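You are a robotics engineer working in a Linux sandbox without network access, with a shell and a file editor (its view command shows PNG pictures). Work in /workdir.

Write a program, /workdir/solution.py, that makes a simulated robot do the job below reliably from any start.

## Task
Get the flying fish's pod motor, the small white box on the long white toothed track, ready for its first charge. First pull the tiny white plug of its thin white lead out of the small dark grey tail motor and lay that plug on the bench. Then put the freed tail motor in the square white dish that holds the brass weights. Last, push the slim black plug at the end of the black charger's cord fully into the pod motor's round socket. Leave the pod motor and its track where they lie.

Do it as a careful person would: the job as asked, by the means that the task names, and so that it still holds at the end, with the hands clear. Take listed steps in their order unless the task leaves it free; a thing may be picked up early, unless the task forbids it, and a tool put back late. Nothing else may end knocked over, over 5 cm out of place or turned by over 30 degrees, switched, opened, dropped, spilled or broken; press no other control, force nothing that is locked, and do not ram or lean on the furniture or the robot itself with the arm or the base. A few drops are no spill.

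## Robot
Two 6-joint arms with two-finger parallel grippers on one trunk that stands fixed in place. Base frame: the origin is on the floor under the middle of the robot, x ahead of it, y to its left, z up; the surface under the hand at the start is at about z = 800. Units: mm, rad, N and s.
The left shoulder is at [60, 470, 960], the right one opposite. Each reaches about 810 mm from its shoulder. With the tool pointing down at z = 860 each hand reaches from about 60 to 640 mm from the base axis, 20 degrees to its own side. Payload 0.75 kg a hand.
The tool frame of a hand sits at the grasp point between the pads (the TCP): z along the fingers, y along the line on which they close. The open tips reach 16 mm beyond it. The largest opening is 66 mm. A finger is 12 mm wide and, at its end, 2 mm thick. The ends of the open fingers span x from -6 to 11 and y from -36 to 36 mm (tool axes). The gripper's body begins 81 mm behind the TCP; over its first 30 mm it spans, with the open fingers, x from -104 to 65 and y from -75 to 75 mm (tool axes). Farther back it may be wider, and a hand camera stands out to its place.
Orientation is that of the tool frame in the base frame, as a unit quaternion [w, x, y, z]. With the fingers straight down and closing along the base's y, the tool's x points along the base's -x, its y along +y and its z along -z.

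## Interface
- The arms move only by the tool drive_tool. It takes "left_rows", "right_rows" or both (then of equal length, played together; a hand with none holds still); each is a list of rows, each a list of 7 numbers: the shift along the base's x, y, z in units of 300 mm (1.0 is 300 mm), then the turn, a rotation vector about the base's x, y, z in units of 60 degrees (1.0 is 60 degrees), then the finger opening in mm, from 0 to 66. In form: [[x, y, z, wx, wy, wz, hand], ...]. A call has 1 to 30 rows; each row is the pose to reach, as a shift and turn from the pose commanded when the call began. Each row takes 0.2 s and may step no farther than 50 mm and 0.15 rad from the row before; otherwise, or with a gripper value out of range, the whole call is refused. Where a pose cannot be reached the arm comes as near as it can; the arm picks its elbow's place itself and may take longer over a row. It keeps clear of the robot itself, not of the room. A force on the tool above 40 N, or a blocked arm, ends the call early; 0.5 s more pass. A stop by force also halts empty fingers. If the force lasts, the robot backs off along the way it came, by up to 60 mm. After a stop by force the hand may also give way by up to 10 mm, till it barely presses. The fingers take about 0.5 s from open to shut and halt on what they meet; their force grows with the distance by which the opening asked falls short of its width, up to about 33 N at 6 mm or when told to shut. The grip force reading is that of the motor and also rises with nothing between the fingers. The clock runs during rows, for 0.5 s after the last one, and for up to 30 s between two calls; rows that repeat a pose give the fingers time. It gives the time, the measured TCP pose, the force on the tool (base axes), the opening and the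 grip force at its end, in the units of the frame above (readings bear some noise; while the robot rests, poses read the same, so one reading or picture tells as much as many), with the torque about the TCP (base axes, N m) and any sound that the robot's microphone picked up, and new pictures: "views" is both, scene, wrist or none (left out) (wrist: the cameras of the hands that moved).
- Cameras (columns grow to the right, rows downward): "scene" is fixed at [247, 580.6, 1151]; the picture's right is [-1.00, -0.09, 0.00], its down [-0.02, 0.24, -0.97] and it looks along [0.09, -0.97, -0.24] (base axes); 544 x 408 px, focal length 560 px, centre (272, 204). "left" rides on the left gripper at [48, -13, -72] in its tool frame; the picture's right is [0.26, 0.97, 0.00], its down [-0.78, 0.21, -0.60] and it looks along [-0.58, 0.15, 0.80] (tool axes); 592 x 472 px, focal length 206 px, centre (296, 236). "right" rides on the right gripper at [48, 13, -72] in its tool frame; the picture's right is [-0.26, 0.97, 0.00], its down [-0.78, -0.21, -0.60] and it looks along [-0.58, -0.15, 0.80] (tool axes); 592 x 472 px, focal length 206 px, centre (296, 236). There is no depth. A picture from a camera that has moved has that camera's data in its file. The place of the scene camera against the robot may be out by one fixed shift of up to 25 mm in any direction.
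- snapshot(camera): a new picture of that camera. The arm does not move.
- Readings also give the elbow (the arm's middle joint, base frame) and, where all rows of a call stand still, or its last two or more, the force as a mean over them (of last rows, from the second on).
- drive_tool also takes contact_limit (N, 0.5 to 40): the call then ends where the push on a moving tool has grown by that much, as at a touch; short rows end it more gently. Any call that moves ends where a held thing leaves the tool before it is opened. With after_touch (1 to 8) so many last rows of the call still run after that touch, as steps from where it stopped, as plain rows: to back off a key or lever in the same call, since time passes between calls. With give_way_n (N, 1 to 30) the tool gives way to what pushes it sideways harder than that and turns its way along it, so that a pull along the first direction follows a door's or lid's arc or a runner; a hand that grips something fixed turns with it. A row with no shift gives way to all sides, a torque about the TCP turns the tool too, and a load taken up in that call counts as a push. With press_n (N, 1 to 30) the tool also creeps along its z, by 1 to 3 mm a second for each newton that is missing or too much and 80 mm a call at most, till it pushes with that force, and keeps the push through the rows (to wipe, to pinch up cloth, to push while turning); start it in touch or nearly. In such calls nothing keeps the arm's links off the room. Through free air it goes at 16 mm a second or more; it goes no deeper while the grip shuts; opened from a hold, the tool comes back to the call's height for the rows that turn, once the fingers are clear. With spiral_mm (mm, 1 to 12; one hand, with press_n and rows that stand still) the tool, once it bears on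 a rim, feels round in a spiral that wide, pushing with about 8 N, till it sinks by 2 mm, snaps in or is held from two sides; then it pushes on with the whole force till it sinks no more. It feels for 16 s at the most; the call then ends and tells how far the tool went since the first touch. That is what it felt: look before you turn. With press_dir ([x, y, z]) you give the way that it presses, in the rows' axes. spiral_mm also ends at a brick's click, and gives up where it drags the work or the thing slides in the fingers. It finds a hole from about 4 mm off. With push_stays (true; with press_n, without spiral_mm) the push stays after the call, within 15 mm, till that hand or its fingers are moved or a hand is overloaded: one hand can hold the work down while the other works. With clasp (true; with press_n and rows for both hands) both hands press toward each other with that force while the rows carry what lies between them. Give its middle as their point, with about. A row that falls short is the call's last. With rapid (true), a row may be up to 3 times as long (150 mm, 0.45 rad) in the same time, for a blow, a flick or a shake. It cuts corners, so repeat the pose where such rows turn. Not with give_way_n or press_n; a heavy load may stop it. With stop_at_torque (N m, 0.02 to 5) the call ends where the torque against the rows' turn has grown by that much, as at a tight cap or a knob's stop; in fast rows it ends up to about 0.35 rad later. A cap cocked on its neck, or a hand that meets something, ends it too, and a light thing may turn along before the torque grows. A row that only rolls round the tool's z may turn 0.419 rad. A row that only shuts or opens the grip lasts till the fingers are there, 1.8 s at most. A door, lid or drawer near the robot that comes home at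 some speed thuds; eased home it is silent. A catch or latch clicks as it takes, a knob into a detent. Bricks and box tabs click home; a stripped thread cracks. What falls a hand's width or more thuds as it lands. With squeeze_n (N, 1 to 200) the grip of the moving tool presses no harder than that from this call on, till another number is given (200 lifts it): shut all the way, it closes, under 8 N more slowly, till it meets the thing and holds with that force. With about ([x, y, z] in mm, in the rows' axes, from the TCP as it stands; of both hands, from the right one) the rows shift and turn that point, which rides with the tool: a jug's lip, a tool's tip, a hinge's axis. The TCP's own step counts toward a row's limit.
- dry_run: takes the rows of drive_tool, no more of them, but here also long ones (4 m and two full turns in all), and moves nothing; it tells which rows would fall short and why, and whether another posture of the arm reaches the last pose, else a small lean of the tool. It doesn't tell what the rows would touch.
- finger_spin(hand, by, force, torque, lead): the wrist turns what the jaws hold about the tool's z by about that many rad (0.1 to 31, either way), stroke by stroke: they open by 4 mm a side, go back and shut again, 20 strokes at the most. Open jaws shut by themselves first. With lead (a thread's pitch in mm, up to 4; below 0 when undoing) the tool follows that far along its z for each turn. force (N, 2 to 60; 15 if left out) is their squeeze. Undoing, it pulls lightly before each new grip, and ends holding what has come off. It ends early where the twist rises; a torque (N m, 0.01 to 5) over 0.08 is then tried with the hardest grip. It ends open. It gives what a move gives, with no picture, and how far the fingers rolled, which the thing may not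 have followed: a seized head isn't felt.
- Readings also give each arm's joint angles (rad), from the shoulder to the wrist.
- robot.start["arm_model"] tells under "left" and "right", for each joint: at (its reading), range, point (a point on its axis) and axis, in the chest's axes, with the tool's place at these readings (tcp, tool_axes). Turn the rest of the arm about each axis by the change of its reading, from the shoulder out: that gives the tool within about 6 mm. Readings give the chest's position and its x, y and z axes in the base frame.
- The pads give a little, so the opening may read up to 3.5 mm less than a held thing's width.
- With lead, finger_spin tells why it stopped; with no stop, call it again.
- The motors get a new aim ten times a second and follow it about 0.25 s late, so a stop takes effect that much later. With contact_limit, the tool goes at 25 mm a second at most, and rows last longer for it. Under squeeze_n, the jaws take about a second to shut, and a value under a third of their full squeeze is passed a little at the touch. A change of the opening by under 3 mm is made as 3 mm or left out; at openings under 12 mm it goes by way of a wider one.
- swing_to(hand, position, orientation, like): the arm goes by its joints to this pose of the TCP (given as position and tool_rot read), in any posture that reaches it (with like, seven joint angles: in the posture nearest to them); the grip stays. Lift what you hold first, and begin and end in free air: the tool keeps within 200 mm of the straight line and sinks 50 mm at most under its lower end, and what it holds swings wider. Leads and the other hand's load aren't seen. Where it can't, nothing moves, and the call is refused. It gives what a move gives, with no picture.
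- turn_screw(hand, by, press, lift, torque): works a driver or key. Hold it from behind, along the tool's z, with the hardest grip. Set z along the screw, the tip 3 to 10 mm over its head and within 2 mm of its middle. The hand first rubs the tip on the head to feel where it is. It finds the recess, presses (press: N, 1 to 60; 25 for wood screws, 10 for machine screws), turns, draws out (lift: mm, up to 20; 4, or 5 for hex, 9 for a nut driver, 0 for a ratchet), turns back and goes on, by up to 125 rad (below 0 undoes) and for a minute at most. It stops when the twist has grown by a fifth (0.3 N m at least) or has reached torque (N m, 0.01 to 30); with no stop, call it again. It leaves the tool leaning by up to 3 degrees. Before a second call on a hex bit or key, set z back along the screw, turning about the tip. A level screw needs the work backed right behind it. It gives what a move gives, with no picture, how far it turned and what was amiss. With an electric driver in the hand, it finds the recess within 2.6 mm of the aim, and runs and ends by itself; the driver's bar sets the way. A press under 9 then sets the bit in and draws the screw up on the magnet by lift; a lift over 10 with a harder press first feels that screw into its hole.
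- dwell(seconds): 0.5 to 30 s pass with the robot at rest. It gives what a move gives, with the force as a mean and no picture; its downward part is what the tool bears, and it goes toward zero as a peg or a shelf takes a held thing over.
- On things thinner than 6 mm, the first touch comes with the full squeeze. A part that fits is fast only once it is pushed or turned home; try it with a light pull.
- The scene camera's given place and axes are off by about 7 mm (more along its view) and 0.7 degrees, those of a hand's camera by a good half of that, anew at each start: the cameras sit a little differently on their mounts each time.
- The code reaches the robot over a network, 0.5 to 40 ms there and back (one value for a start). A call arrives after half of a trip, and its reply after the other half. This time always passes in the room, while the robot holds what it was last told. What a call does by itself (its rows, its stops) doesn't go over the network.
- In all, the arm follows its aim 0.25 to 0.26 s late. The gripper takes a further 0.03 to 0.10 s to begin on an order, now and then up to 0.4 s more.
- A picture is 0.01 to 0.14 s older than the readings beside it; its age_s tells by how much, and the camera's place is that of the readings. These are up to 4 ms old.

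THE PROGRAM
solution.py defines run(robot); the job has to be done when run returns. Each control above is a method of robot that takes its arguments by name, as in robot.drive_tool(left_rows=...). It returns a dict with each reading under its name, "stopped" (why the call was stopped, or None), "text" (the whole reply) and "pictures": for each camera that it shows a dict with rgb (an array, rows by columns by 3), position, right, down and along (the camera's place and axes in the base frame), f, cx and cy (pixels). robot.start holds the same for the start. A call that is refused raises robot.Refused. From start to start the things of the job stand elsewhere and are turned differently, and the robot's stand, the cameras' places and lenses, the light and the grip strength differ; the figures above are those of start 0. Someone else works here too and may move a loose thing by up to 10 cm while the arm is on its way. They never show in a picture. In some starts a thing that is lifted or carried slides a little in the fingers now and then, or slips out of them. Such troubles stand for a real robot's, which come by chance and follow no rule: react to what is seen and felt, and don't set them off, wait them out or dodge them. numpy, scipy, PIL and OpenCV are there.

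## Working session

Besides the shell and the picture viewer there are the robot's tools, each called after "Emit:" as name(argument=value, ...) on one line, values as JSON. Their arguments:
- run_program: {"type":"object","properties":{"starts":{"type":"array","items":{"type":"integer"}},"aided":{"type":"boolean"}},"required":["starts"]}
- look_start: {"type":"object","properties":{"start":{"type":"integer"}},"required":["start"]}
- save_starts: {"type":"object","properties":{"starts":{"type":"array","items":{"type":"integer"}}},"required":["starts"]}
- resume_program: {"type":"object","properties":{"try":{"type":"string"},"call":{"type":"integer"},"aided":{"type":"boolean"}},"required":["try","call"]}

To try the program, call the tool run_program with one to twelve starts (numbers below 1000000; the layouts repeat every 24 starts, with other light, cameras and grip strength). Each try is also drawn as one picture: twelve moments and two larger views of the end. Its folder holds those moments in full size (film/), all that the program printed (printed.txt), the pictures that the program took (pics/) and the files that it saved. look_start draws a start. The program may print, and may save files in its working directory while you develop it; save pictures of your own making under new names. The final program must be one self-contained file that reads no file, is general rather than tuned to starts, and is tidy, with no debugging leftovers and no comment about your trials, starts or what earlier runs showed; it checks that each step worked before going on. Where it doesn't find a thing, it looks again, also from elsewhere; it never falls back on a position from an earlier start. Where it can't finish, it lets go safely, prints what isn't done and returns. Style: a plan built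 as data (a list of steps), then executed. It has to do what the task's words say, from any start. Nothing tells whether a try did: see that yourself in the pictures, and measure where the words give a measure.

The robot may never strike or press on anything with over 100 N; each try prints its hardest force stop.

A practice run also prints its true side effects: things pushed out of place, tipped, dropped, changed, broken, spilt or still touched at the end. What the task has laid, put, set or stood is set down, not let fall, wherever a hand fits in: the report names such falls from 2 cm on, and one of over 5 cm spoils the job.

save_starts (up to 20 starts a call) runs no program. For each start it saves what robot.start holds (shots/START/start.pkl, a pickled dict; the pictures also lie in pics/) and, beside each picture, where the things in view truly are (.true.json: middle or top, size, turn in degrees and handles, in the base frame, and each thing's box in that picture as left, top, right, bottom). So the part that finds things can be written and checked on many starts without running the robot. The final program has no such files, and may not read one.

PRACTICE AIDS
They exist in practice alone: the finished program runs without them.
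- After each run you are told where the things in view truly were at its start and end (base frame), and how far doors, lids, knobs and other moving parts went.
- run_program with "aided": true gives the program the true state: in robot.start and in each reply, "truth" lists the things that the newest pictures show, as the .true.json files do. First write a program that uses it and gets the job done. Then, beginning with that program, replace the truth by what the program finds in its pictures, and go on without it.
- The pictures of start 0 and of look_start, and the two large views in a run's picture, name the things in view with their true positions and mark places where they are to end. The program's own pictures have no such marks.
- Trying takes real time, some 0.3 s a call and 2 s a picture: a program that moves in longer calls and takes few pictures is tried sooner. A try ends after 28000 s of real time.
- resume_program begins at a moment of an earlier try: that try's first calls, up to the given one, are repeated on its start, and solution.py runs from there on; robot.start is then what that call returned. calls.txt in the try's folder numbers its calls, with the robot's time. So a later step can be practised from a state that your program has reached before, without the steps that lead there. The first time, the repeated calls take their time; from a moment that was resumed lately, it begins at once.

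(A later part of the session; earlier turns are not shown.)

```bash
cd /workdir; cat src/d_arm.py src/e_world.py src/f_plan.py
```

```text
# ---------------------------------------------------------------- arms

JOINTS = [0, 1, 3, 4, 5, 6]
WRIST_REACH = 595.0
DEAD_BAND = np.array([3, 18, 8, 3, 5, 3]) * 1e-3


def aim(tip, heading, lean):
    """Tool poses with the fingertips at tip, the camera facing heading and the fingers slanting that way."""
    slant = pose(-np.asarray(lean)[..., None] * np.array([0, 1, 0])) @ pose((np.pi, 0, 0))
    return upright(*np.moveaxis(np.asarray(tip, float), -1, 0), heading) @ slant @ shift(*-TIP)


def tip_of(tools):
    return apply(tools, [TIP])[..., 0, :]


def camera_pose(picture):
    axes = np.transpose([picture[name] for name in ("right", "down", "along")])
    return pose(Rotation.from_matrix(axes).as_rotvec(), picture["position"])


class Arm:
    """Kinematics and readings of one arm, and the estimated errors of its joints and camera."""

    def __init__(self, side, start):
        self.side = side
        model = start["arm_model"][side]
        chest = pose(Rotation.from_matrix(np.transpose(start["chest axes"])).as_rotvec(),
                     start["chest position"])
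        self.rest = np.array(model["at"])[JOINTS]
        self.limits = np.array(model["range"])[JOINTS]
        self.points = apply(chest, model["point"])[JOINTS]
        self.axes = np.array(model["axis"])[JOINTS] @ chest[:3, :3].T
        self.axes /= norm(self.axes, axis=1)[:, None]
        self.rest_tool = chest @ pose(Rotation.from_matrix(np.transpose(model["tool_axes"])).as_rotvec(),
                                      model["tcp"])
        self.shoulder = self.points[1]
        self.wrist_length = (place(self.rest_tool) - self.points[4]) @ self.rest_tool[:3, 2]
        self.read(start)
        self.offsets = np.zeros(6)
        self.command, self.way = self.joints, np.zeros(6)
        self.band = np.array([-DEAD_BAND, DEAD_BAND])
        self.asked_opening = min(self.opening, 66.0)
        self.mount = inv(self.reading) @ camera_pose(start["pictures"][side])
        self.calibrated = False

    def read(self, reply):
        w, x, y, z = reply[self.side + "_tool_rot"]
        self.reading = pose(Rotation.from_quat([x, y, z, w]).as_rotvec(), reply[self.side + "_position"])
        self.joints = self.inverse(self.reading, np.array(reply[self.side + "_joint angles"])[JOINTS])
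        self.opening = reply[self.side + "_grip_width"]
        self.force = np.array(reply[self.side + "_wrist_force"])

    @property
    def tool(self):
        return self.forward(self.joints + self.offsets)[0]

    @property
    def camera(self):
        return self.tool @ self.mount

    def forward(self, joints):
        """The tool's pose, and the joints' axes and points on them."""
        chain, axes, points = np.eye(4), [], []
        for index, (axis, point) in enumerate(zip(self.axes, self.points)):
            turn = pose((joints - self.rest)[..., index, None] * axis)
            turn[..., :3, 3] = point - turn[..., :3, :3] @ point
            chain = chain @ turn
            axes.append(chain[..., :3, :3] @ axis)
            points.append(chain[..., :3, :3] @ point + place(chain))
        return chain @ self.rest_tool, np.stack(axes, -2), np.stack(points, -2)

    def rates(self, at):
        """The twist, in its own frame, of a pose that rides on the tool, per turn of each joint."""
        _, axes, points = self.forward(self.joints + self.offsets)
        return np.hstack([axes @ at[:3, :3], np.cross(axes, place(at) - points) @ at[:3, :3]]).T

    def inverse(self, tools, joints):
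        """The joint angles near the given ones that bring the tool nearest to these poses."""
        for _ in range(25):
            there, axes, points = self.forward(joints)
            miss = np.concatenate([200 * turn_of(tools @ inv(there)), place(tools) - place(there)], -1)
            rates = np.concatenate([200 * axes, np.cross(axes, place(there)[..., None, :] - points)], -1)
            normal = rates @ np.swapaxes(rates, -1, -2) + 50 * np.eye(6)
            step = np.linalg.solve(normal, rates @ miss[..., None])[..., 0]
            joints = joints + step / np.maximum(1, np.abs(step).max(-1, keepdims=True) / 0.4)
            if np.abs(step).max() < 1e-5:
                break
        return joints

    def wrist(self, tools):
        """The wrist's centre as seen from the shoulder."""
        return place(tools) - self.wrist_length * tools[..., :3, 2] - self.shoulder

    def bearing(self, tools):
        wrist = self.wrist(tools)
        return np.arctan2(wrist[..., 1], wrist[..., 0])

    def roll(self, tools):
        """The hand's yaw against the arm's plane; the last joint keeps it from passing a half turn."""
        return wrap(np.arctan2(-tools[..., 0, 1], tools[..., 1, 1]) - self.bearing(tools))

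    def posture(self, tools):
        """Joint angles for these poses, with the elbow up and the wrist bent down."""
        seed = np.zeros(tools.shape[:-2] + (6,)) + (0, 0.5, 1.4, 0, 1.0, 0)
        for joint, angle in ((0, self.bearing), (5, self.roll)):
            seed[..., joint] = self.rest[joint] + np.sign(self.axes[joint, 2]) * (
                angle(tools) - angle(self.rest_tool))
        return self.inverse(tools, seed)

    def path(self, goal, step):
        """Tool poses on a straight way to the goal, turning the way that the last joint allows."""
        start = self.tool
        spin = self.roll(goal) - self.roll(start) + wrap(self.bearing(goal) - self.bearing(start))
        rest = turn_of(pose(-spin * UP) @ goal @ inv(start))
        way = tip_of(goal) - tip_of(start)
        count = int(np.ceil(max(norm(way) / step, (abs(spin) + norm(rest)) / 0.09, 1)))
        share = np.arange(1, count + 1)[:, None] / count
        turned = pose(share * spin * UP) @ pose(share * rest) @ pose(turn_of(start))
        tools = pose(at=tip_of(start) + share * way) @ turned @ shift(*-TIP)
        wrist = self.wrist(tools)
        reach = norm(wrist, axis=1)
        limit = np.clip(max(reach[0], reach[-1]) + 1, WRIST_REACH - 25, WRIST_REACH)
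        tools[:, :2, 3] -= wrist[:, :2] * np.maximum(1 - limit / reach, 0)[:, None]
        return tools

    def miss(self, goal):
        """How far the fingertips are from those of a pose; height counts less."""
        return norm((tip_of(goal) - tip_of(self.tool)) * (1, 1, 0.6))

    def rows(self, tools, touching):
        """Rows through these poses, and the last joint command.

        Each joint's command leads it by its dead band, the way it turns. A hand that may be
        touching something does not keep up an earlier push.
        """
        before = self.forward(self.command)[0]
        low, high = self.band.mean(0) + 0.8 * (self.band - self.band.mean(0))
        joints, lead, commands = self.joints, self.command - self.joints, []
        if touching:
            lead = np.clip(lead, *self.band)
        self.way, play = np.zeros(6), np.zeros(6)
        for tool in tools:
            step = self.inverse(tool, joints + self.offsets) - self.offsets - joints
            joints, play = joints + step, np.clip(play + step / 0.0012, -1, 1)
            self.way = np.where(np.abs(play) == 1, play, self.way)
            lead = np.select([play == 1, play == -1], [np.maximum(lead, high), np.minimum(lead, low)], lead)
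            commands.append(joints + lead)
        aims = self.forward(np.array(commands))[0]
        return np.c_[(place(aims) - place(before)) / 300, turn_of(aims @ inv(before)) / (60 * DEG),
                     [self.asked_opening] * len(aims)].tolist(), commands[-1]

    def review(self, moved):
        """Learns the edges of the dead bands from how far the joints that slid trail their command."""
        far, lead = np.abs(moved) > 0.05, self.command - self.joints
        for edge, way in enumerate((-1, 1)):
            slid = (self.way == way) & (way * moved > 0.004)
            error = slid * (lead - self.band[edge])
            self.band += far * error
            self.band[edge] += ~far * error / 2
            width = np.clip(self.band[1] - self.band[0], 1.4 * DEAD_BAND, 3 * DEAD_BAND)
            self.band[1 - edge] = self.band[edge] - way * width
        self.way = np.zeros(6)

# ---------------------------------------------------------------- what is known

JOINT_PLAY = np.diag((np.array([0.3, 0.3, 0.4, 0.7, 0.7, 0.7]) * DEG) ** 2)
MODEL_ERROR = spread(0.3, 0.3)


def on_surface(turn, slide):
    """Covariance of a thing that stands on a surface."""
    return spread((0.3, 0.3, turn), (slide, slide, 0.3))


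class Thing:
    """A thing's shape and its pose: in the base frame, or in the tool frame of the arm that holds it."""

    def __init__(self, name, shape, width, quality_to_track, quality_to_find):
        self.name, self.shape, self.width = name, SHAPES[shape], width
        self.surface = BENCH
        self.quality_to_track, self.quality_to_find = quality_to_track, quality_to_find
        self.local = self.holder = self.taken_from = None
        self.best_find = quality_to_find

    def accepts(self, match):
        return (bool(match) and match.quality > self.quality_to_track
                and match.shown > 0.2 and match.surprise < 45)

    def forget(self):
        self.local = self.holder = None
        self.best_find = self.quality_to_find

    @property
    def at(self):
        return self.holder.tool @ self.local if self.holder else self.local

    def parts(self):
        return [apply(self.at, points) for points in self.shape.parts]


class World:
    """Kalman filter over the arms' joint offsets and the things' poses."""

    def __init__(self, arms, things):
        self.arms, self.things = arms, things
        self.slot = {owner: slice(6 * index, 6 * index + 6) for index, owner in enumerate(arms + things)}
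        self.covariance = np.eye(6 * len(self.slot)) * (2.2 * DEG) ** 2

    def loosen(self, owner, covariance):
        self.covariance[self.slot[owner], self.slot[owner]] += covariance

    def assume(self, thing, at, covariance, holder=None):
        """Starts afresh with a thing at this pose in the base frame."""
        thing.holder, thing.local = holder, inv(holder.tool) @ at if holder else at
        self.covariance[self.slot[thing]] = self.covariance[:, self.slot[thing]] = 0
        self.loosen(thing, covariance)

    def expect(self, arm, thing):
        """A thing's pose in an arm's camera, its dependence on the state, and its covariance."""
        rates = np.zeros((6, len(self.covariance)))
        rates[:, self.slot[thing]] = np.eye(6)
        rates[:, self.slot[arm]] = -arm.rates(thing.at)
        if thing.holder:
            rates[:, self.slot[thing.holder]] += thing.holder.rates(thing.at)
        return inv(arm.camera) @ thing.at, rates, rates @ self.covariance @ rates.T + MODEL_ERROR

    def learn(self, arm, thing, match):
        guess, rates, doubt = self.expect(arm, thing)
        gain = self.covariance @ rates.T @ inv(doubt)
        change = gain @ twist_of(inv(guess) @ match.at)
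        self.covariance -= gain @ (doubt - inv(inv(doubt) + match.information)) @ gain.T
        self.covariance = (self.covariance + self.covariance.T) / 2
        for other in self.arms:
            other.offsets = other.offsets + change[self.slot[other]]
        for other in self.known():
            other.local = nudged(other.local, change[self.slot[other]])

    def known(self):
        return [thing for thing in self.things if thing.local is not None]

    def prepare(self, view, arm, thing=None):
        """Marks what the hands and the other held things hide from this arm's camera."""
        parts = [apply(other.tool, points) for other in self.arms for points in hand_parts(other.opening)
                 if other is not arm or points[:, 0].max() < 40]
        parts += [points for other in self.known() if other.holder and other is not thing
                  for points in other.parts()]
        view.cover([apply(inv(arm.camera), points) for points in parts])

    def track(self, view, arm, thing, thorough):
        """Matches a thing near where it is expected."""
        self.prepare(view, arm, thing)
        guess, _, doubt = self.expect(arm, thing)
        return view.match(thing.shape, guess, doubt, thorough)

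    def in_sight(self, view, arm, thing):
        """Whether enough of a thing should show, from near and steep enough, for a safe match."""
        self.prepare(view, arm, thing)
        sight = place(arm.camera) - place(thing.at)
        return (norm(sight) < min(420, 2 * sight[2])
                and view.share_shown(thing.shape, inv(arm.camera) @ thing.at) > 0.6)

    def search(self, view, arm, thing, region, turns):
        """The best match of a thing standing anywhere in a region (x range, y range) at these yaws."""
        self.prepare(view, arm, thing)
        eye = inv(arm.camera)
        tile = np.clip(0.3 * (place(arm.camera)[2] - thing.surface), 30, 90)
        x, y, yaw = grid(*(np.arange(low + tile / 2, high + tile / 2, tile) for low, high in region), turns)
        trials = upright(x, y, thing.surface, yaw)
        there = place(eye @ trials)
        inside = np.all(np.abs(view.project(there) - view.centre) < view.centre + 20, 1)
        trials = eye @ trials[inside & (norm(there, axis=1) < 450)]
        best = best_of(view.refine(thing.shape, at, *self.standing(arm, thing, at))
                       for at in view.candidates(thing.shape, trials, on_surface(0, tile / 5))[:12])
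        return best and best_of(view.match(thing.shape, *self.standing(arm, thing, at))
                                for at in (best.at, thing.shape.reversed(best.at)))

    def standing(self, arm, thing, at):
        """Guess and covariance for a thing seen at a rough pose, given only what it stands on."""
        found = arm.camera @ at
        eye, middle = place(arm.camera), apply(found, [thing.shape.middle])[0]
        middle = eye + (middle - eye) * (thing.surface + thing.shape.middle[2] - eye[2]) / (middle - eye)[2]
        found = upright(*middle, yaw_of(found)) @ shift(*-thing.shape.middle)
        rates = arm.rates(found)
        doubt = rates @ self.covariance[self.slot[arm], self.slot[arm]] @ rates.T + on_surface(5, 5)
        return inv(arm.camera) @ found, doubt

    def adopt(self, arm, thing, match):
        """Takes over a match of a thing whose place was not known."""
        self.assume(thing, level(arm.camera @ match.at, thing.surface), on_surface(30, 50))
        self.learn(arm, thing, match)


def match_fingers(view, arm):
    """Matches the outline of the open fingers, which shows where the camera really sits."""
    fingers = Shape([(points, DARK) for points in pair(FINGER_END, arm.opening)], step=0.7, creases=False,
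                    keep=lambda x, y, z: z > (-15 if x > 0 else -29))
    view.cover([])
    return view.match(fingers, inv(arm.mount), spread(0.3, (3.0, 3.0, 4.0)))


def find_weights(view, dish_at):
    """Where weights stand in the dish's frame: brass up their near side, and none round their foot."""
    warmth = (view.rgb[..., 0] - view.rgb[..., 2]) / (3 * view.grey + 30)
    x, y = grid(*[np.arange(-40, 40.1, 1)] * 2)
    eye = place(inv(dish_at))
    frames = dish_at @ upright(x, y, DISH_FLOOR, np.arctan2(eye[1] - y, eye[0] - x))

    def warmth_at(radius, angles, heights):
        angle, z = grid(np.array(angles) * DEG, heights)
        points = np.c_[radius * np.cos(angle), radius * np.sin(angle), z]
        return sample(warmth, view.project(apply(frames, points)))

    side = warmth_at(WEIGHT_RADIUS - 0.7, (-70, -35, 0, 35, 70), (4, 8, 12))
    around = warmth_at(WEIGHT_RADIUS + 1.5, (-90, -45, 0, 45, 90), [0])
    plain = np.median(side)
    side, around = (np.clip((values - plain - 0.02) / 0.1, 0, 1).mean(1) for values in (side, around))
    score, centres, weights = side - around, np.c_[x, y], []
    while score.max() > 0.5:
        distance = norm(centres - centres[score.argmax()], axis=1)
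        weights.append(centres[(distance < 4) & (score > 0.85 * score.max())].mean(0))
        score[distance < 2 * WEIGHT_RADIUS] = 0
    return weights

# ---------------------------------------------------------------- choosing grips and places

def edge_points(parts, step):
    return Shape([(points, PLAIN) for points in parts], step).point


def hand_points(opening):
    return np.vstack([edge_points(hand_parts(opening), 30), edge_points(pair(FINGER_END, opening), 8)])


def block(at, xs, ys, top):
    """An obstacle: an upright prism over a rectangle in the frame at."""
    return inv(at @ shift(np.mean(xs), np.mean(ys))), np.array([np.ptp(xs) / 2, np.ptp(ys) / 2, top])


def clearance(poses, points, obstacles):
    """For each pose, the least distance of these points of it from the obstacles."""
    least = np.full(poses.shape[:-2], 100.0)
    for frame, size in obstacles:
        there = apply(frame @ poses, points)
        there[..., :2] = np.abs(there[..., :2])
        least = np.minimum(least, norm(np.maximum(there - size, 0), axis=-1).min(-1))
    return least


def ease(arm, tools, opening, obstacles, room=12.0):
    """How well an arm takes these poses: 1 is with comfort, 0 is at one of its limits."""
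    result = np.minimum((WRIST_REACH - norm(arm.wrist(tools), axis=-1)) / 30, 1)
    near = result > 0
    if near.any():
        tools = tools[near]
        joints = arm.posture(tools) - arm.offsets
        to_limit = np.minimum(joints - arm.limits[:, 0], arm.limits[:, 1] - joints).min(-1)
        body_height = apply(tools, np.vstack(HAND_BODY))[..., 2].min(-1) - BENCH
        free = clearance(tools, hand_points(opening), obstacles)
        result[near] = np.min([result[near], (to_limit - 0.05) / 0.2, (joints[:, 4] - 0.15) / 0.25,
                               (body_height - 30) / 15, free / room - 0.1], 0)
    return result


def motor_grip(side, lean):
    """The tool in the motor's frame, across the gearbox; side 1 is from the end with the lead."""
    return aim((0, 0, 16.5), side * np.pi / 2, lean)


MOTOR_OPENING = 40
HOLDING_GRIP = motor_grip(-1, 32 * DEG)
LEAD_PLUG_GRIP = aim((0, -40.3, 12), np.pi / 2, 32 * DEG)
LEAD_PLUG_WIDTH, PULL_LENGTH = 6.5, 35.0
WEIGHT_OPENING, WEIGHT_SHIFT = 24, 35.0
POD_GRIP = aim((-0.3, 7, 25), -np.pi / 2, 33 * DEG)
PLUG_GRIP = aim((0, 1.0, 4.9), np.pi / 2, 32 * DEG)


def best_carry(arms, start, goals, worth, obstacles, room=12.0):
    """The best way to carry the motor to one of the goals: (score, arm, grip, goal)."""
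    options = []
    for arm, side, lean in itertools.product(arms, (1, -1), (24, 30, 36)):
        grip = motor_grip(side, lean * DEG)
        first = ease(arm, (start @ grip)[None], MOTOR_OPENING, obstacles)[0]
        if first > 0:
            score = np.minimum(first, ease(arm, goals @ grip, GEARBOX_WIDTH + 6, obstacles, room))
            turn = np.abs(arm.roll(goals @ grip) - arm.roll(start @ grip))
            score = np.where(turn < 2.2, np.minimum(score, worth), -1)
            index = np.argmax(score - 0.03 * turn)
            options.append((score[index] - 0.03 * turn[index] - 0.002 * lean, arm, grip, goals[index]))
    return max(options, key=lambda option: option[0], default=(-1, None, None, None))


def spots_around(start):
    x, y, yaw = grid(np.arange(-135, 136, 15), np.arange(-135, 136, 15), np.arange(-60, 61, 15) * DEG)
    return upright(x + place(start)[0], y + place(start)[1], BENCH, yaw + yaw_of(start))


def freedom(spots, obstacles):
    """How free, up to 1, places on the bench are for the motor and for its plug when that is pulled."""
    outline = edge_points([box(about(16), (-85, 42), (0, 1))], 12)
    return np.minimum(clearance(spots, outline, obstacles) / 20 - 0.1, 1)


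def gap_to_motor(spots, weights):
    """The distance between the motor's foot and weights."""
    beyond = np.abs(apply(inv(spots), np.insert(weights, 2, 0, axis=-1))[..., :2]) - MOTOR_FOOT
    return norm(np.maximum(beyond, 0), axis=-1) - WEIGHT_RADIUS


def room_in_dish(spots, weights):
    """The motor's least distance from the walls and the weights; all is in the dish's frame."""
    corners = apply(spots, box(about(MOTOR_FOOT[0]), about(MOTOR_FOOT[1]), [0]))[..., :2]
    to_walls = 8 - norm(np.maximum(np.abs(corners) - (DISH_INSIDE - 8), 0), axis=-1)
    return np.hstack([to_walls, gap_to_motor(spots, np.reshape(weights, (-1, 2)))]).min(1)


def wall_spots(across, along):
    """Poses for the motor along each wall of the dish, both ways round."""
    wall, way = (angles[:, None] for angles in grid(np.arange(4) * np.pi / 2, [0, np.pi]))
    return upright(0, 0, 0, wall) @ upright(across, along, DISH_FLOOR, way)


def berths(weights):
    """The roomiest pose for the motor along each wall, with the room it leaves."""
    across, along = grid(np.arange(15, 28, 0.5), np.arange(-3, 3.1, 1))
    spots = wall_spots(across, along)
    rooms = np.array([room_in_dish(row, weights) for row in spots])
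    best = np.arange(len(spots)), np.argmax(rooms - 0.02 * np.abs(along), axis=1)
    return spots[best], rooms[best]


def new_place_for(weight, others, berth):
    """A place near by in the dish, with a free way to it, where a weight is clear of berth and walls."""
    places = np.transpose(grid(*[np.arange(-30, 30.1, 2)] * 2))
    ways = weight + np.linspace(0.3, 1, 6)[:, None, None] * (places - weight)
    room = np.min([gap_to_motor(berth, places) - 2, DISH_INSIDE - np.abs(places).max(1) - 13,
                   *(norm(ways - other, axis=-1).min(0) - 18 for other in others)], 0)
    way = norm(places - weight, axis=1)
    return places[np.argmax(np.where(way <= WEIGHT_SHIFT, np.minimum(room, 7) - 0.1 * way, -np.inf))]


def best_grip(arms, grips, frames, opening, obstacles, room=12.0):
    """The arm and the grip, of those listed in the order of preference, that suit all these frames."""
    scores = np.array([np.min([ease(arm, at @ grips, opening, obstacles, room) for at in frames], 0)
                       for arm in arms])
    turns = np.array([np.abs(arm.roll(frames[0] @ grips) - arm.roll(arm.tool)) for arm in arms])
    scores *= 1 - 0.2 * np.linspace(0, 1, len(grips)) - 0.04 * turns
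    arm, grip = np.unravel_index(scores.argmax(), scores.shape)
    return scores.max(), arms[arm], grips[grip]


def all_round(tip, leans):
    lean, heading = grid(np.array(leans) * DEG, np.arange(0, 360, 15) * DEG)
    return aim(tip, heading, lean)
```

```bash
cd /workdir; cat src/g_worker.py
```

```text
# ---------------------------------------------------------------- moving and looking

TRAVEL_HEIGHT = BENCH + 95
WORK_AREA = ((230, 680), (-420, 260))
ALL_YAWS = np.arange(0, 360, 8) * DEG
SLIP = spread((3, 0.7, 0.7), (0.3, 2, 2))


def lookout(x, y):
    """A pose from which the camera overlooks the bench around (x, y)."""
    return aim((x - 25, y, BENCH + 185), np.pi, -15 * DEG)


class Worker:
    """Moves the arms and keeps the world up to date."""

    def __init__(self, robot):
        self.robot = robot
        self.left, self.right = self.arms = [Arm(side, robot.start) for side in ("left", "right")]
        self.pod = Thing("pod motor", "pod", 30, 0.55, 0.66)
        self.dish = Thing("dish", "dish", 100, 0.5, 0.61)
        self.motor = Thing("tail motor", "plugged motor", GEARBOX_WIDTH, 0.38, 0.52)
        self.plug = Thing("charger plug", "plug", 2 * PLUG_RADIUS, 0.4, 0.61)
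        self.world = World(self.arms, [self.pod, self.dish, self.motor, self.plug])
        self.weights = []
        self.view = None
        self.sounds = ""

    def held_by(self, arm):
        return next((thing for thing in self.world.known() if thing.holder is arm), None)

    def take_in(self, reply, driven, touching=False):
        """Updates the arms from a reply and makes sure that the hands still have what they held."""
        self.sounds += str(reply.get("heard") or "")
        for arm in self.arms:
            before = arm.joints
            arm.read(reply)
            share = min(1, norm(arm.joints - before) / 0.5)
            self.world.loosen(arm, share * JOINT_PLAY)
            if self.held_by(arm):
                self.world.loosen(self.held_by(arm), share * SLIP)
            if reply["stopped"] and arm in driven:
                arm.command = arm.joints
            else:
                arm.review((arm.joints - before) * (not touching))
        for thing in self.world.known():
            if thing.holder and thing.holder.opening < thing.width - 5:
                thing.forget()
                raise Trouble(f"the {thing.name} has slipped out of the fingers")
        return reply

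    def drive(self, paths, touching=False):
        """Plays tool paths, {arm: poses}, together."""
        length = max(map(len, paths.values()))
        for first in range(0, length, 28):
            indices = [*range(first, min(first + 28, length))]
            indices.append(indices[-1])
            plans = {arm: arm.rows(path[np.minimum(indices, len(path) - 1)], touching)
                     for arm, path in paths.items()}
            reply = self.robot.drive_tool(
                views="none", **{arm.side + "_rows": rows for arm, (rows, _) in plans.items()})
            for arm, (_, command) in plans.items():
                arm.command = command
            self.take_in(reply, paths, touching)
            if reply["stopped"]:
                raise Stopped(f"a move was stopped: {reply['stopped']}")

    def move(self, arm, goal, step=30.0, within=4.0):
        """Goes straight to a pose and trims the place until the readings are within this distance."""
        try:
            self.drive({arm: arm.path(goal, step)})
        except Stopped:
            # At full stretch the joints' friction alone reads as a large force.
            if norm(arm.wrist(arm.tool)) < WRIST_REACH - 40:
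                raise
        for _ in range(6):
            if arm.miss(goal) < within:
                return
            self.drive({arm: arm.path(goal, min(step, 8.0))})
        if arm.miss(goal) > 30:
            raise Trouble(f"the {arm.side} arm does not follow")

    def travel(self, arm, goal, height=TRAVEL_HEIGHT, within=8.0):
        """Goes to a pose by way of a safe height for the fingertips."""
        if norm(arm.wrist(goal)) > WRIST_REACH + 10:
            raise Trouble(f"the place is out of the {arm.side} arm's reach")
        for end in (arm.tool, goal):
            rise = height - tip_of(end)[2]
            if rise > 3:
                self.move(arm, shift(z=rise) @ end, 25, within)
        self.move(arm, goal, 25, within)

    def stay(self, arm, rows, views="none", **options):
        still = {arm.side + "_rows": [[0.0] * 6 + [arm.asked_opening]] * rows}
        return self.take_in(self.robot.drive_tool(views=views, **still, **options), [arm])

    def set_fingers(self, arm, opening):
        arm.asked_opening = float(np.clip(opening, 0, 66))
        self.stay(arm, 3)

    def park(self, *arms):
        for arm in arms:
            goal = lookout(320, 0.6 * arm.shoulder[1])
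            if norm(place(goal) - place(arm.tool)) > 25:
                self.travel(arm, goal, within=15.0)

    def make_way_for(self, arm):
        self.park(*(other for other in self.arms if other is not arm))

    def look(self, arm, *wanted):
        """Takes a picture and learns from the things in it; gives the wanted ones that it missed."""
        self.view = View(self.stay(arm, 1, "wrist")["pictures"][arm.side])
        if not arm.calibrated:
            fingers = match_fingers(self.view, arm)
            if fingers and fingers.quality > 0.8:
                arm.mount, arm.calibrated = inv(fingers.at), True
        missed = list(wanted)
        for thing in [*wanted, *(thing for thing in self.world.known() if thing not in wanted)]:
            self.world.loosen(thing, spread((0, 0, 0.3), (0.3, 0.3, 0)))
            if thing in wanted or self.world.in_sight(self.view, arm, thing):
                match = self.world.track(self.view, arm, thing, thing in wanted)
                if thing.accepts(match) and (thing in wanted or match.surprise < 20):
                    self.world.learn(arm, thing, match)
                    missed = [other for other in missed if other is not thing]
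        return missed

    def see(self, arm, *things):
        """Finds these things again, if need be in a second picture and a little farther off."""
        missed = self.look(arm, *things)
        for thing in missed:
            self.world.loosen(thing, spread(6, 4) if thing.holder else on_surface(6, 6))
        for thing in missed and self.look(arm, *missed):
            raise Lost(thing)

    def discover(self, arm, thing):
        """Searches the arm's last picture for a thing; a better match replaces an earlier find."""
        match = self.world.search(self.view, arm, thing, WORK_AREA, ALL_YAWS)
        if thing.accepts(match) and match.quality > thing.best_find and match.shown > 0.7:
            self.world.adopt(arm, thing, match)
            thing.best_find = match.quality

    def inspect(self, thing):
        """Looks at a thing from near by and at a slant, clear of the fingers; gives the arm that looks."""
        views = all_round((0, 0, 10), (42, -27)) @ shift(-15, 0, -120)
        _, arm, view = best_grip(self.arms, views, [shift(*place(thing.at))], 66, [])
        self.make_way_for(arm)
        arm.asked_opening = 66.0
        self.travel(arm, shift(*place(thing.at)) @ view, within=15.0)
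        self.see(arm, thing)
        return arm

    def servo(self, arm, things, goal, within, step=6.0):
        """Looks and moves until the fingertips are at goal(), a pose worked out from these things."""
        for _ in range(7):
            self.see(arm, *things)
            if arm.miss(goal()) < within and norm(turn_of(inv(arm.tool) @ goal())) < 2.5 * DEG:
                return
            self.move(arm, goal(), step, 0.75 * within)
        raise Trouble(f"the {arm.side} hand does not get to its place")

    def obstacles(self, *left_out, weights=None):
        walls = ((46, 50), (-50, -46))
        blocks = {self.pod: [((-16, 25), about(28), 45), (about(11), about(175), 8)],
                  self.motor: [(about(16), about(42), 57)],
                  self.plug: [(about(5), about(21), 9)],
                  self.dish: [*[(wall, about(50), DISH_RIM) for wall in walls],
                              *[(about(50), wall, DISH_RIM) for wall in walls],
                              *[((x - 5, x + 5), (y - 5, y + 5), DISH_FLOOR + WEIGHT_HEIGHT)
                                for x, y in (self.weights if weights is None else weights)]]}
        return [block(thing.at, *size) for thing in self.world.known() if thing not in left_out
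                for size in blocks.get(thing, [])]

    def reach(self, arm, thing, grip, opening, from_above=False):
        """Brings the open fingers to a tool pose given in a thing's frame."""
        def short_by(distance):
            return thing.at @ (shift(z=distance) @ grip if from_above else grip @ shift(z=-distance))

        arm.asked_opening = opening
        self.travel(arm, short_by(45))
        self.servo(arm, [thing], lambda: short_by(45), 5.0, 12.0)
        self.move(arm, short_by(16), 8.0)
        self.servo(arm, [thing], lambda: short_by(16), 3.0, 3.0)
        self.move(arm, short_by(0), 4.0, 1.2)
        self.servo(arm, [thing], lambda: short_by(0), 1.6, 3.0)

    def check_grip(self, arm, width, what):
        if not width - 4 <= arm.opening <= width + 2.5:
            raise Trouble(f"the {arm.side} fingers stand at {arm.opening} mm on the {what}")

    def pinch(self, arm, width, what):
        self.set_fingers(arm, 0)
        self.check_grip(arm, width, what)

    def grasp(self, arm, thing):
        """Shuts the fingers on a thing, which centres and squares it between them."""
        thing.taken_from = thing.at
        self.pinch(arm, thing.width, thing.name)
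        local = inv(arm.tool) @ thing.at
        across = local[:3, 0] * np.sign(local[1, 0])
        local = pose(np.cross(across, (0, 1, 0)), TIP) @ shift(*-TIP) @ local
        local[1, 3] -= apply(local, [thing.shape.parts[0].mean(0)])[0, 1]
        self.world.assume(thing, arm.tool @ local, spread(1.5, 1.0), arm)

    def carry(self, thing, goal, lift):
        """Carries a held thing to this height above a pose, as low as the things on the way allow."""
        arm = thing.holder
        over = shift(z=lift) @ goal @ inv(thing.local)
        way, height = arm.path(over, 10) @ thing.local, place(goal)[2] + lift
        way[:, 2, 3] = 0
        while clearance(shift(z=height) @ way, thing.shape.point[::5], self.obstacles(thing)).min() < 4:
            height += 2
        self.travel(arm, over, height + tip_of(over)[2] - place(goal)[2] - lift, 4.0)

    def lower(self, arm, touch):
        """Goes down by steps, through the pose of the expected touch, until the hand rests on something."""
        for depth in np.arange(-2, 16, 2.5):
            step, before = shift(z=-depth) @ touch, tip_of(arm.tool)[2]
            self.drive({arm: arm.path(step, 3.0)}, touching=True)
            if tip_of(arm.tool)[2] > max(tip_of(step)[2] + 4.5, before - 1.2):
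                return self.drive({arm: arm.tool[None]}, touching=True)
        raise Trouble(f"the {arm.side} hand finds nothing under it")

    def touch_bench(self, arm):
        self.lower(arm, shift(z=BENCH + 3 - tip_of(arm.tool)[2]) @ arm.tool)

    def set_down(self, thing, goal, opening):
        """Lowers a held thing onto the surface at a pose and lets go of it there."""
        arm = thing.holder
        self.lower(arm, goal @ inv(thing.local))
        if place(thing.at)[2] > place(goal)[2] + 9:
            raise Trouble(f"the {thing.name} does not get down to its place")
        self.world.assume(thing, level(thing.at, place(goal)[2]), spread((1.5, 1.5, 3), (2, 2, 1)))
        self.back_off(arm, opening)

    def back_off(self, arm, opening):
        """Opens the fingers, lifts them out and draws them back."""
        self.set_fingers(arm, opening)
        self.move(arm, shift(z=25) @ arm.tool, 6.0, 8.0)
        self.move(arm, arm.tool @ shift(z=-35), 12.0, 12.0)
```

```bash
cd /workdir; cat src/h_steps.py; cat dbg.py exp.py d.sh sub.py
```

```text
# ---------------------------------------------------------------- the steps of the job

LOOKOUTS = [((470, 70), (490, -170)), ((350, 50), (360, -230)), ((540, 130), (450, -300)),
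            ((380, 0), (300, -330))]
ENOUGH_ROOM = 2.3
SEATED_DEPTH = PLUG_TIP - PLUG_SHOULDER
TRIES = 5


class Job(Worker):
    unplugged = connected = False

    def survey(self):
        """Looks over the bench with both hands, from two places or more, for things that are not known."""
        wanted = [thing for thing in self.world.things if thing.local is None]
        for count, spots in enumerate(LOOKOUTS):
            if count >= 2:
                wanted = [thing for thing in wanted if thing.local is None]
            if not wanted:
                return
            for arm in self.arms:
                arm.asked_opening = 66.0
            self.drive({arm: arm.path(lookout(*spot), 30) for arm, spot in zip(self.arms, spots)})
            for arm in self.arms:
                self.look(arm)
                for thing in wanted:
                    self.discover(arm, thing)
        for thing in wanted:
            if thing.local is None:
                raise Lost(thing)

    def take_motor(self, arm, grip):
        self.make_way_for(arm)
        self.reach(arm, self.motor, grip, MOTOR_OPENING)
        self.grasp(arm, self.motor)

    def stage(self):
        """Moves the tail motor to where the left hand can hold it while the right one pulls its plug."""
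        motor, obstacles = self.motor, self.obstacles(self.motor)

        def reached(spots):
            return np.minimum(ease(self.left, spots @ HOLDING_GRIP, MOTOR_OPENING, obstacles),
                              ease(self.right, spots @ LEAD_PLUG_GRIP, 26, obstacles))

        if min(reached(motor.at[None]), freedom(motor.at[None], obstacles)) > 0.4:
            return
        spots = spots_around(motor.at)
        free = freedom(spots, obstacles)
        spots, free = spots[free > 0.3], free[free > 0.3]
        worth = np.minimum(free, reached(spots)) - 0.001 * norm(place(spots) - place(motor.at), axis=1)
        score, arm, grip, goal = best_carry(self.arms, motor.at, spots, worth, obstacles)
        if score < 0:
            raise Trouble("there is no place for the tail motor that both hands reach")
        self.take_motor(arm, grip)
        self.carry(motor, goal, 14)
        self.servo(arm, [motor], lambda: shift(z=14) @ goal @ inv(motor.local), 4.0)
        self.set_down(motor, goal, MOTOR_OPENING)
        self.see(arm, motor)

    def unplug(self):
        """The left hand holds the tail motor on the bench; the right one draws the lead's plug out."""
        left, right, motor = self.left, self.right, self.motor
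        self.travel(right, motor.at @ shift(y=-70, z=60) @ LEAD_PLUG_GRIP)
        self.see(right, motor)
        self.reach(left, motor, HOLDING_GRIP, MOTOR_OPENING)
        self.grasp(left, motor)
        self.see(left, motor)
        self.reach(right, motor, LEAD_PLUG_GRIP, 26)
        self.pinch(right, LEAD_PLUG_WIDTH, "lead's plug")
        self.move(right, motor.at @ shift(y=-PULL_LENGTH) @ inv(motor.at) @ right.tool, 3.0)
        if "pop" not in self.sounds:
            self.see(left, motor)
            self.check_grip(right, LEAD_PLUG_WIDTH, "lead's plug")
            if tip_of(inv(motor.at) @ right.tool)[1] > tip_of(LEAD_PLUG_GRIP)[1] - PULL_LENGTH / 2:
                raise Trouble("the lead's plug does not come out")
        self.unplugged, motor.shape = True, SHAPES["motor"]
        self.touch_bench(right)
        self.back_off(right, 22)
        self.set_down(motor, level(motor.at, BENCH), MOTOR_OPENING)
        self.see(left, motor)

    def way_into_dish(self, spots, worth, weights=None):
        return best_carry(self.arms, self.motor.at, self.dish.at @ spots, worth,
                          self.obstacles(self.motor, weights=weights), 5.0)

    def free_berth(self):
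        spots, rooms = berths(self.weights)
        return self.way_into_dish(spots, np.where(rooms > ENOUGH_ROOM, np.minimum(rooms / 4, 1), -1))

    def make_room(self):
        """Shifts weights a little within the dish until the motor fits along one of its walls."""
        for _ in range(4):
            arm = self.inspect(self.dish)
            self.weights = find_weights(self.view, inv(arm.camera) @ self.dish.at)
            if self.free_berth()[0] > 0:
                return
            options = []
            for berth in wall_spots(DISH_INSIDE - MOTOR_FOOT[0] - ENOUGH_ROOM, 0)[:, 0]:
                in_way = gap_to_motor(berth, np.array(self.weights)) < ENOUGH_ROOM
                if in_way.any():
                    weight, others = self.weights[in_way.argmax()], np.delete(self.weights, in_way.argmax(), 0)
                    places = np.linspace(weight, new_place_for(weight, others, berth), 3)
                    spots = upright(*places.T, DISH_FLOOR, 0)
                    score, arm, grip = best_grip(self.arms, all_round((0, 0, 6.5), (20, 27, 34)),
                                                 self.dish.at @ spots, WEIGHT_OPENING,
                                                 self.obstacles(weights=others), 5.0)
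                    score = min(score, self.way_into_dish(berth[None], 1, others)[0]) / in_way.sum()
                    options.append((score, arm, spots[0] @ grip, spots[-1] @ grip))
            score, *how = max(options, key=lambda option: option[0], default=[-1])
            if score < 0:
                break
            self.shift_weight(*how)
        raise Trouble("there is no room for the tail motor in the dish")

    def shift_weight(self, arm, start, goal):
        """Carries a weight just above the floor between two tool poses in the dish's frame."""
        dish = self.dish
        self.make_way_for(arm)
        self.reach(arm, dish, start, WEIGHT_OPENING, from_above=True)
        self.pinch(arm, 2 * WEIGHT_RADIUS, "weight")
        lift = shift(z=tip_of(arm.tool)[2] - tip_of(dish.at @ start)[2] + 6)
        self.move(arm, shift(z=6) @ arm.tool, 3.0, 2.5)
        self.move(arm, dish.at @ lift @ goal, 4.0, 2.0)
        self.lower(arm, dish.at @ goal)
        self.back_off(arm, WEIGHT_OPENING)

    def stow(self):
        motor, dish = self.motor, self.dish
        score, arm, grip, goal = self.free_berth()
        if score < 0:
            raise Trouble("there is no room for the tail motor in the dish")
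        berth = inv(dish.at) @ goal
        self.take_motor(arm, grip)
        self.carry(motor, dish.at @ berth, 27)
        for height, within in ((27, 2.5), (19, 1.6)):
            self.servo(arm, [motor, dish], lambda: shift(z=height) @ dish.at @ berth @ inv(motor.local),
                       within, 3.0)
        self.set_down(motor, dish.at @ berth, GEARBOX_WIDTH + 9)
        self.see(arm, motor, dish)

    def stowed(self):
        """Whether the tail motor stands free on the dish's floor."""
        at = inv(self.dish.at) @ self.motor.at
        return (not self.motor.holder and room_in_dish(at[None], [])[0] > -4
                and place(at)[2] < DISH_FLOOR + 6 and at[2, 2] > np.cos(12 * DEG))

    def plug_offset(self):
        """Where the charger plug's tip is from the socket's mouth, by both cameras; y is its depth."""
        self.see(self.right, self.pod, self.plug)
        self.look(self.left, self.pod, self.plug)
        return apply(inv(self.pod.at) @ self.plug.at, [(0, PLUG_TIP, PLUG_RADIUS)])[0] - SOCKET

    def before_socket(self, gap, above=0.0):
        return self.pod.at @ shift(*SOCKET) @ shift(y=-gap - PLUG_TIP, z=above - PLUG_RADIUS)

    def present_plug(self, gap, above=0.0):
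        """The tool pose that brings the held charger plug's tip to this gap before the socket."""
        return self.before_socket(gap, above) @ inv(self.plug.local)

    def connect(self):
        """The right hand brings the charger's plug and pushes it in while the left one holds the pod."""
        left, right, pod, plug = self.left, self.right, self.pod, self.plug
        self.make_way_for(right)
        self.reach(right, plug, PLUG_GRIP, 30)
        self.touch_bench(right)
        self.grasp(right, plug)
        self.see(right, plug)
        self.carry(plug, self.before_socket(50), 4)
        self.see(right, pod, plug)
        self.reach(left, pod, POD_GRIP, 58)
        self.pinch(left, pod.width, pod.name)
        self.world.loosen(pod, on_surface(2, 1.5))
        self.see(left, pod)
        self.move(right, self.present_plug(14, 2), 3.0, 1.5)
        self.plug_offset()
        if not any(self.enter_socket() and self.push_home() for _ in range(5)):
            raise Trouble("the charger plug does not go into the socket")
        plug.shape = SHAPES["seated plug"]
        self.world.assume(plug, self.before_socket(-SEATED_DEPTH), spread(3, 4))
        self.back_off(right, 24)
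        self.world.loosen(pod, on_surface(2, 3))
        self.back_off(left, 58)
        self.connected = norm(self.plug_offset() - (0, SEATED_DEPTH, 0)) < 3

    def enter_socket(self):
        """Lines the plug up and feeds its tip in; tells whether it has entered."""
        right = self.right
        self.move(right, self.present_plug(6, 1), 3.0, 1.5)
        self.plug_offset()
        for _ in range(8):
            self.move(right, self.present_plug(3), 1.5, 1.0)
            if norm(self.plug_offset()[::2]) < 0.9:
                break
        self.drive({right: right.path(self.present_plug(-6), 1.0)}, touching=True)
        self.world.loosen(self.pod, on_surface(0.5, 1))
        self.world.loosen(self.plug, spread(1, 1))
        offset = self.plug_offset()
        return offset[1] > 1.5 and norm(offset[::2]) < 2

    def push_home(self):
        """Pushes along the socket, harder each time, until the plug snaps in or is seen to be home."""
        right = self.right
        self.sounds = ""
        for force in (14, 21, 28):
            way = (right.reading @ inv(right.tool) @ self.pod.at)[:3, 1]
            self.stay(right, 12, press_n=force, press_dir=way.tolist())
            right.command = right.joints
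            self.world.loosen(self.pod, on_surface(1.5, 2))
            self.world.loosen(self.plug, spread(1.5, 2))
            if "snap" in self.sounds:
                return True
            offset = self.plug_offset()
            if norm(offset[::2]) > 2.5:
                return False
        return offset[1] > SEATED_DEPTH - 1

    def put_back(self, thing):
        """Sets a held thing down again where it was taken up."""
        arm = thing.holder
        if thing is self.plug:
            self.move(arm, thing.at @ shift(y=-15) @ inv(thing.local), 3.0)
        if norm(place(thing.at) - place(thing.taken_from)) > 8:
            self.carry(thing, thing.taken_from, 10)
        self.set_down(thing, thing.taken_from, thing.width + 12)

    def clear_hands(self):
        """Lets go of everything, low down, and parks the hands."""
        for arm in (self.right, self.left):
            for _ in range(3):
                with contextlib.suppress(Trouble, self.robot.Refused):
                    if self.held_by(arm):
                        self.put_back(self.held_by(arm))
                    elif tip_of(arm.tool)[2] < BENCH + 60:
                        self.back_off(arm, arm.opening + 14)
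                    self.park(arm)
                    break

    def achieve(self, step):
        """Works through a step's actions, afresh after any trouble, until its check passes."""
        for _ in range(TRIES):
            try:
                self.survey()
                for action in step.actions:
                    if not step.check(self):
                        action(self)
                if step.check(self):
                    return True
                raise Trouble("the result is not as it should be")
            except (Trouble, self.robot.Refused) as trouble:
                print(f"Trouble on the way to {step.goal}: {trouble}")
                self.clear_hands()
                if isinstance(trouble, Lost):
                    trouble.thing.forget()
        return False


# ---------------------------------------------------------------- the plan

Step = collections.namedtuple("Step", "goal actions check")

PLAN = [
    Step("pull the lead's plug out of the tail motor and lay it on the bench",
         [Job.stage, Job.unplug], lambda job: job.unplugged or "pop" in job.sounds),
    Step("put the tail motor in the dish", [Job.make_room, Job.stow], Job.stowed),
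    Step("push the charger's plug into the pod motor's socket", [Job.connect], lambda job: job.connected)]


def run(robot):
    job = Job(robot)
    left_to_do = list(itertools.dropwhile(job.achieve, PLAN))
    job.clear_hands()
    for step in left_to_do:
        print(f"Not done: {step.goal}")
    if not left_to_do:
        print("The job is done.")


# ================= DEBUG =================
import pickle,time,traceback
np.set_printoptions(precision=1,suppress=True,linewidth=220)
import builtins
_F=[]
def print(*a,**k):
    if not _F: _F.append(open('dbg.txt','w'))
    builtins.print(*a,file=_F[0],flush=True)
    if k.get('loud') or str(a[0]).startswith(('Trouble','Not done','The job')): builtins.print(len(LOG)-1,*a)
LOG=[];STATE=dict(n=0,items=[],line='',t0=time.time())
def _overlay(view,items):
    o=cv2.resize(view.rgb[:340,96:496,::-1],None,fx=2,fy=2,interpolation=cv2.INTER_CUBIC);o=(255*(np.clip(o,0,255)/255)**.75).astype('u1');off=np.array([96,0]);s=2
    for shape,at,ok in items:
        _,px,n,t,wt=view.edges(shape,at)
        for p,ww in list(zip((px-off)*s+.5,wt))[::2]:
            if ww>0 and abs(p).max()<5000: cv2.circle(o,(int(p[0]*8),int(p[1]*8)),4,(0,255,0) if ok else (0,0,255),-1,cv2.LINE_AA,3)
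    return o
class Rec:
    def __init__(s,r): s.r=r;s.start=r.start;s.Refused=r.Refused;s.keep('start',{},r.start)
    def keep(s,name,kw,o):
        e={k:v for k,v in o.items() if k!='pictures'};e['pictures']={c:{k:(cv2.imencode('.png',v)[1] if k=='rgb' else v) for k,v in p.items()} for c,p in o.get('pictures',{}).items()};LOG.append((name,kw,e))
    def __getattr__(s,name):
        def f(**kw):
            o=getattr(s.r,name)(**kw);s.keep(name,kw,o)
            if o.get('stopped') or 'reach' in o['text'] or o.get('sound') or 'heard' in o['text']: print('   !',len(LOG)-1,o.get('stopped'),[l for l in o['text'].split('\n') if not l.startswith(('left','right','chest','clock'))])
            return o
        return f
VERBOSE=True
def _wrap(cls,name):
    def deco(f):
        old=getattr(cls,name);setattr(cls,name,lambda *a,**k:f(old,*a,**k))
    return deco
@_wrap(Worker,'drive')
def _(old,s,paths,*aa,**k):
    o=old(s,paths,*aa,**k)
    for a,p in paths.items():
        if VERBOSE: print('%3d mv %s n%d t%.0f'%(len(LOG)-1,a.side[0],len(p),LOG[-1][2]['clock']),tip_of(a.tool),'err',tip_of(a.tool)-tip_of(p[-1]),turn_of(a.tool@inv(p[-1]))/DEG,'F',a.force.round(),'w',a.opening)
    return o
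@_wrap(Worker,'set_fingers')
def _(old,s,a,w):
    old(s,a,w);print('%3d fingers %s %.0f ->'%(len(LOG)-1,a.side[0],w),a.opening,LOG[-1][2][a.side+'_grip_force'],tip_of(a.tool),'F',a.force.round())
@_wrap(World,'track')
def _(old,s,v,a,t,*r):
    g,_,d=s.expect(a,t);m=old(s,v,a,t,*r);LOG[-1][2].setdefault('tracks',[]).append(dict(name=t.name,side=a.side,shape=[k for k in SHAPES if SHAPES[k] is t.shape][0],guess=g,doubt=d,free=np.packbits(v.free>0),at=m and m.at,q=m and m.quality,ok=t.accepts(m),held=t.holder and t.holder.side,cam=a.camera,tool=a.tool))
    if m:
        e=twist_of(inv(g)@m.at);STATE['line']+=' | %s d%.0f q%.2f s%.2f e%.1f/%.1f m%.0f%s'%(t.name[:4],norm(place(g)),m.quality,m.shown,norm(e[3:]),norm(e[:3])/DEG,m.surprise,'' if t.accepts(m) else ' X');STATE['items'].append((t.shape,m.at,t.accepts(m)))
    else: STATE['line']+=' | %s none'%t.name[:4]
    return m
@_wrap(World,'search')
def _(old,s,v,a,t,*r):
    m=old(s,v,a,t,*r);print('    search',t.name,m and ('q%.2f s%.2f m%.0f'%(m.quality,m.shown,m.surprise),place(a.camera@m.at),round(yaw_of(a.camera@m.at)/DEG)));return m
@_wrap(Job,'plug_offset')
def _(old,s):
    r=old(s);print('    REL',r,turn_of(inv(s.pod.at)@s.plug.at)/DEG);return r
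_fw=find_weights
def find_weights(*a):
    r=_fw(*a);print('    weights',np.array(r).tolist() and np.array(r).round(1).tolist());return r
@_wrap(Worker,'look')
def _(old,s,a,*w,**k):
    STATE.update(items=[],line='');r=old(s,a,*w,**k);n=len(LOG)-1;print('%3d look %s'%(n,a.side[0])+STATE['line'])
    o=_overlay(s.view,STATE['items']);cv2.putText(o,'%d %s'%(n,a.side[0]),(4,24),0,.8,(0,255,255),2);cv2.imwrite('o%03d.jpg'%n,o);return r
def finish(job):
    for t in job.world.known(): print('est',t.name,place(t.at),round(yaw_of(t.at)/DEG,1))
    print('offsets',[a.offsets/DEG for a in job.arms],'calls',len(LOG),'real',round(time.time()-STATE['t0']))
    pickle.dump(LOG,open('log.pkl','wb'))
_run=run
_Job_init=Job.__init__
def _init(s,r): _Job_init(s,r);STATE['job']=s
Job.__init__=_init
for _n in 'survey stage unplug make_room shift_weight stow connect enter_socket push_home clear_hands put_back'.split():
    def _mk(n):
        old=getattr(Job,n)
        def f(s,*a,**k):
            print('==',n,'t',LOG[-1][2]['clock']);r=old(s,*a,**k)
            if r is not None: print('   ->',r)
            return r
        setattr(Job,n,f);return old,f
    _o,_f=_mk(_n)
    for _s in PLAN: _s.actions[:]=[_f if x is _o else x for x in _s.actions]
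def run(robot):
    try: _run(Rec(robot))
    except Exception: print(traceback.format_exc()[-700:],loud=True)
    finish(STATE['job'])
#!/bin/bash
# d.sh RUN START [from to] : compact debug log
f=$(printf "/workdir/runs/%03d_start%s/dbg.txt" $1 $2)
awk -v a=${3:-0} -v b=${4:-9999} '{ if ($1+0>0) n=$1+0; if (n>=a && n<=b) print }' $f | sed -E 's/ +/ /g; s/\[ /[/g; s/ \]/]/g; s/(err \[[^]]*\]) \[[^]]*\]/\1/; s/\.([] ])/\1/g; s/array//g' | cut -c1-${W:-130} | { if [ -n "$Q" ]; then grep -v ' mv '; else cat; fi; }
def sub(f,a,b):
    f='/workdir/src/'+f if '/' not in f else f
    s=open(f).read();assert a in s,(f,a);open(f,'w').write(s.replace(a,b,1))
def cut(f,a,b,new):
    f='/workdir/src/'+f if '/' not in f else f
    s=open(f).read();i=s.index(a);j=s.index(b,i) if b else len(s);open(f,'w').write(s[:i]+new+s[j:])
```

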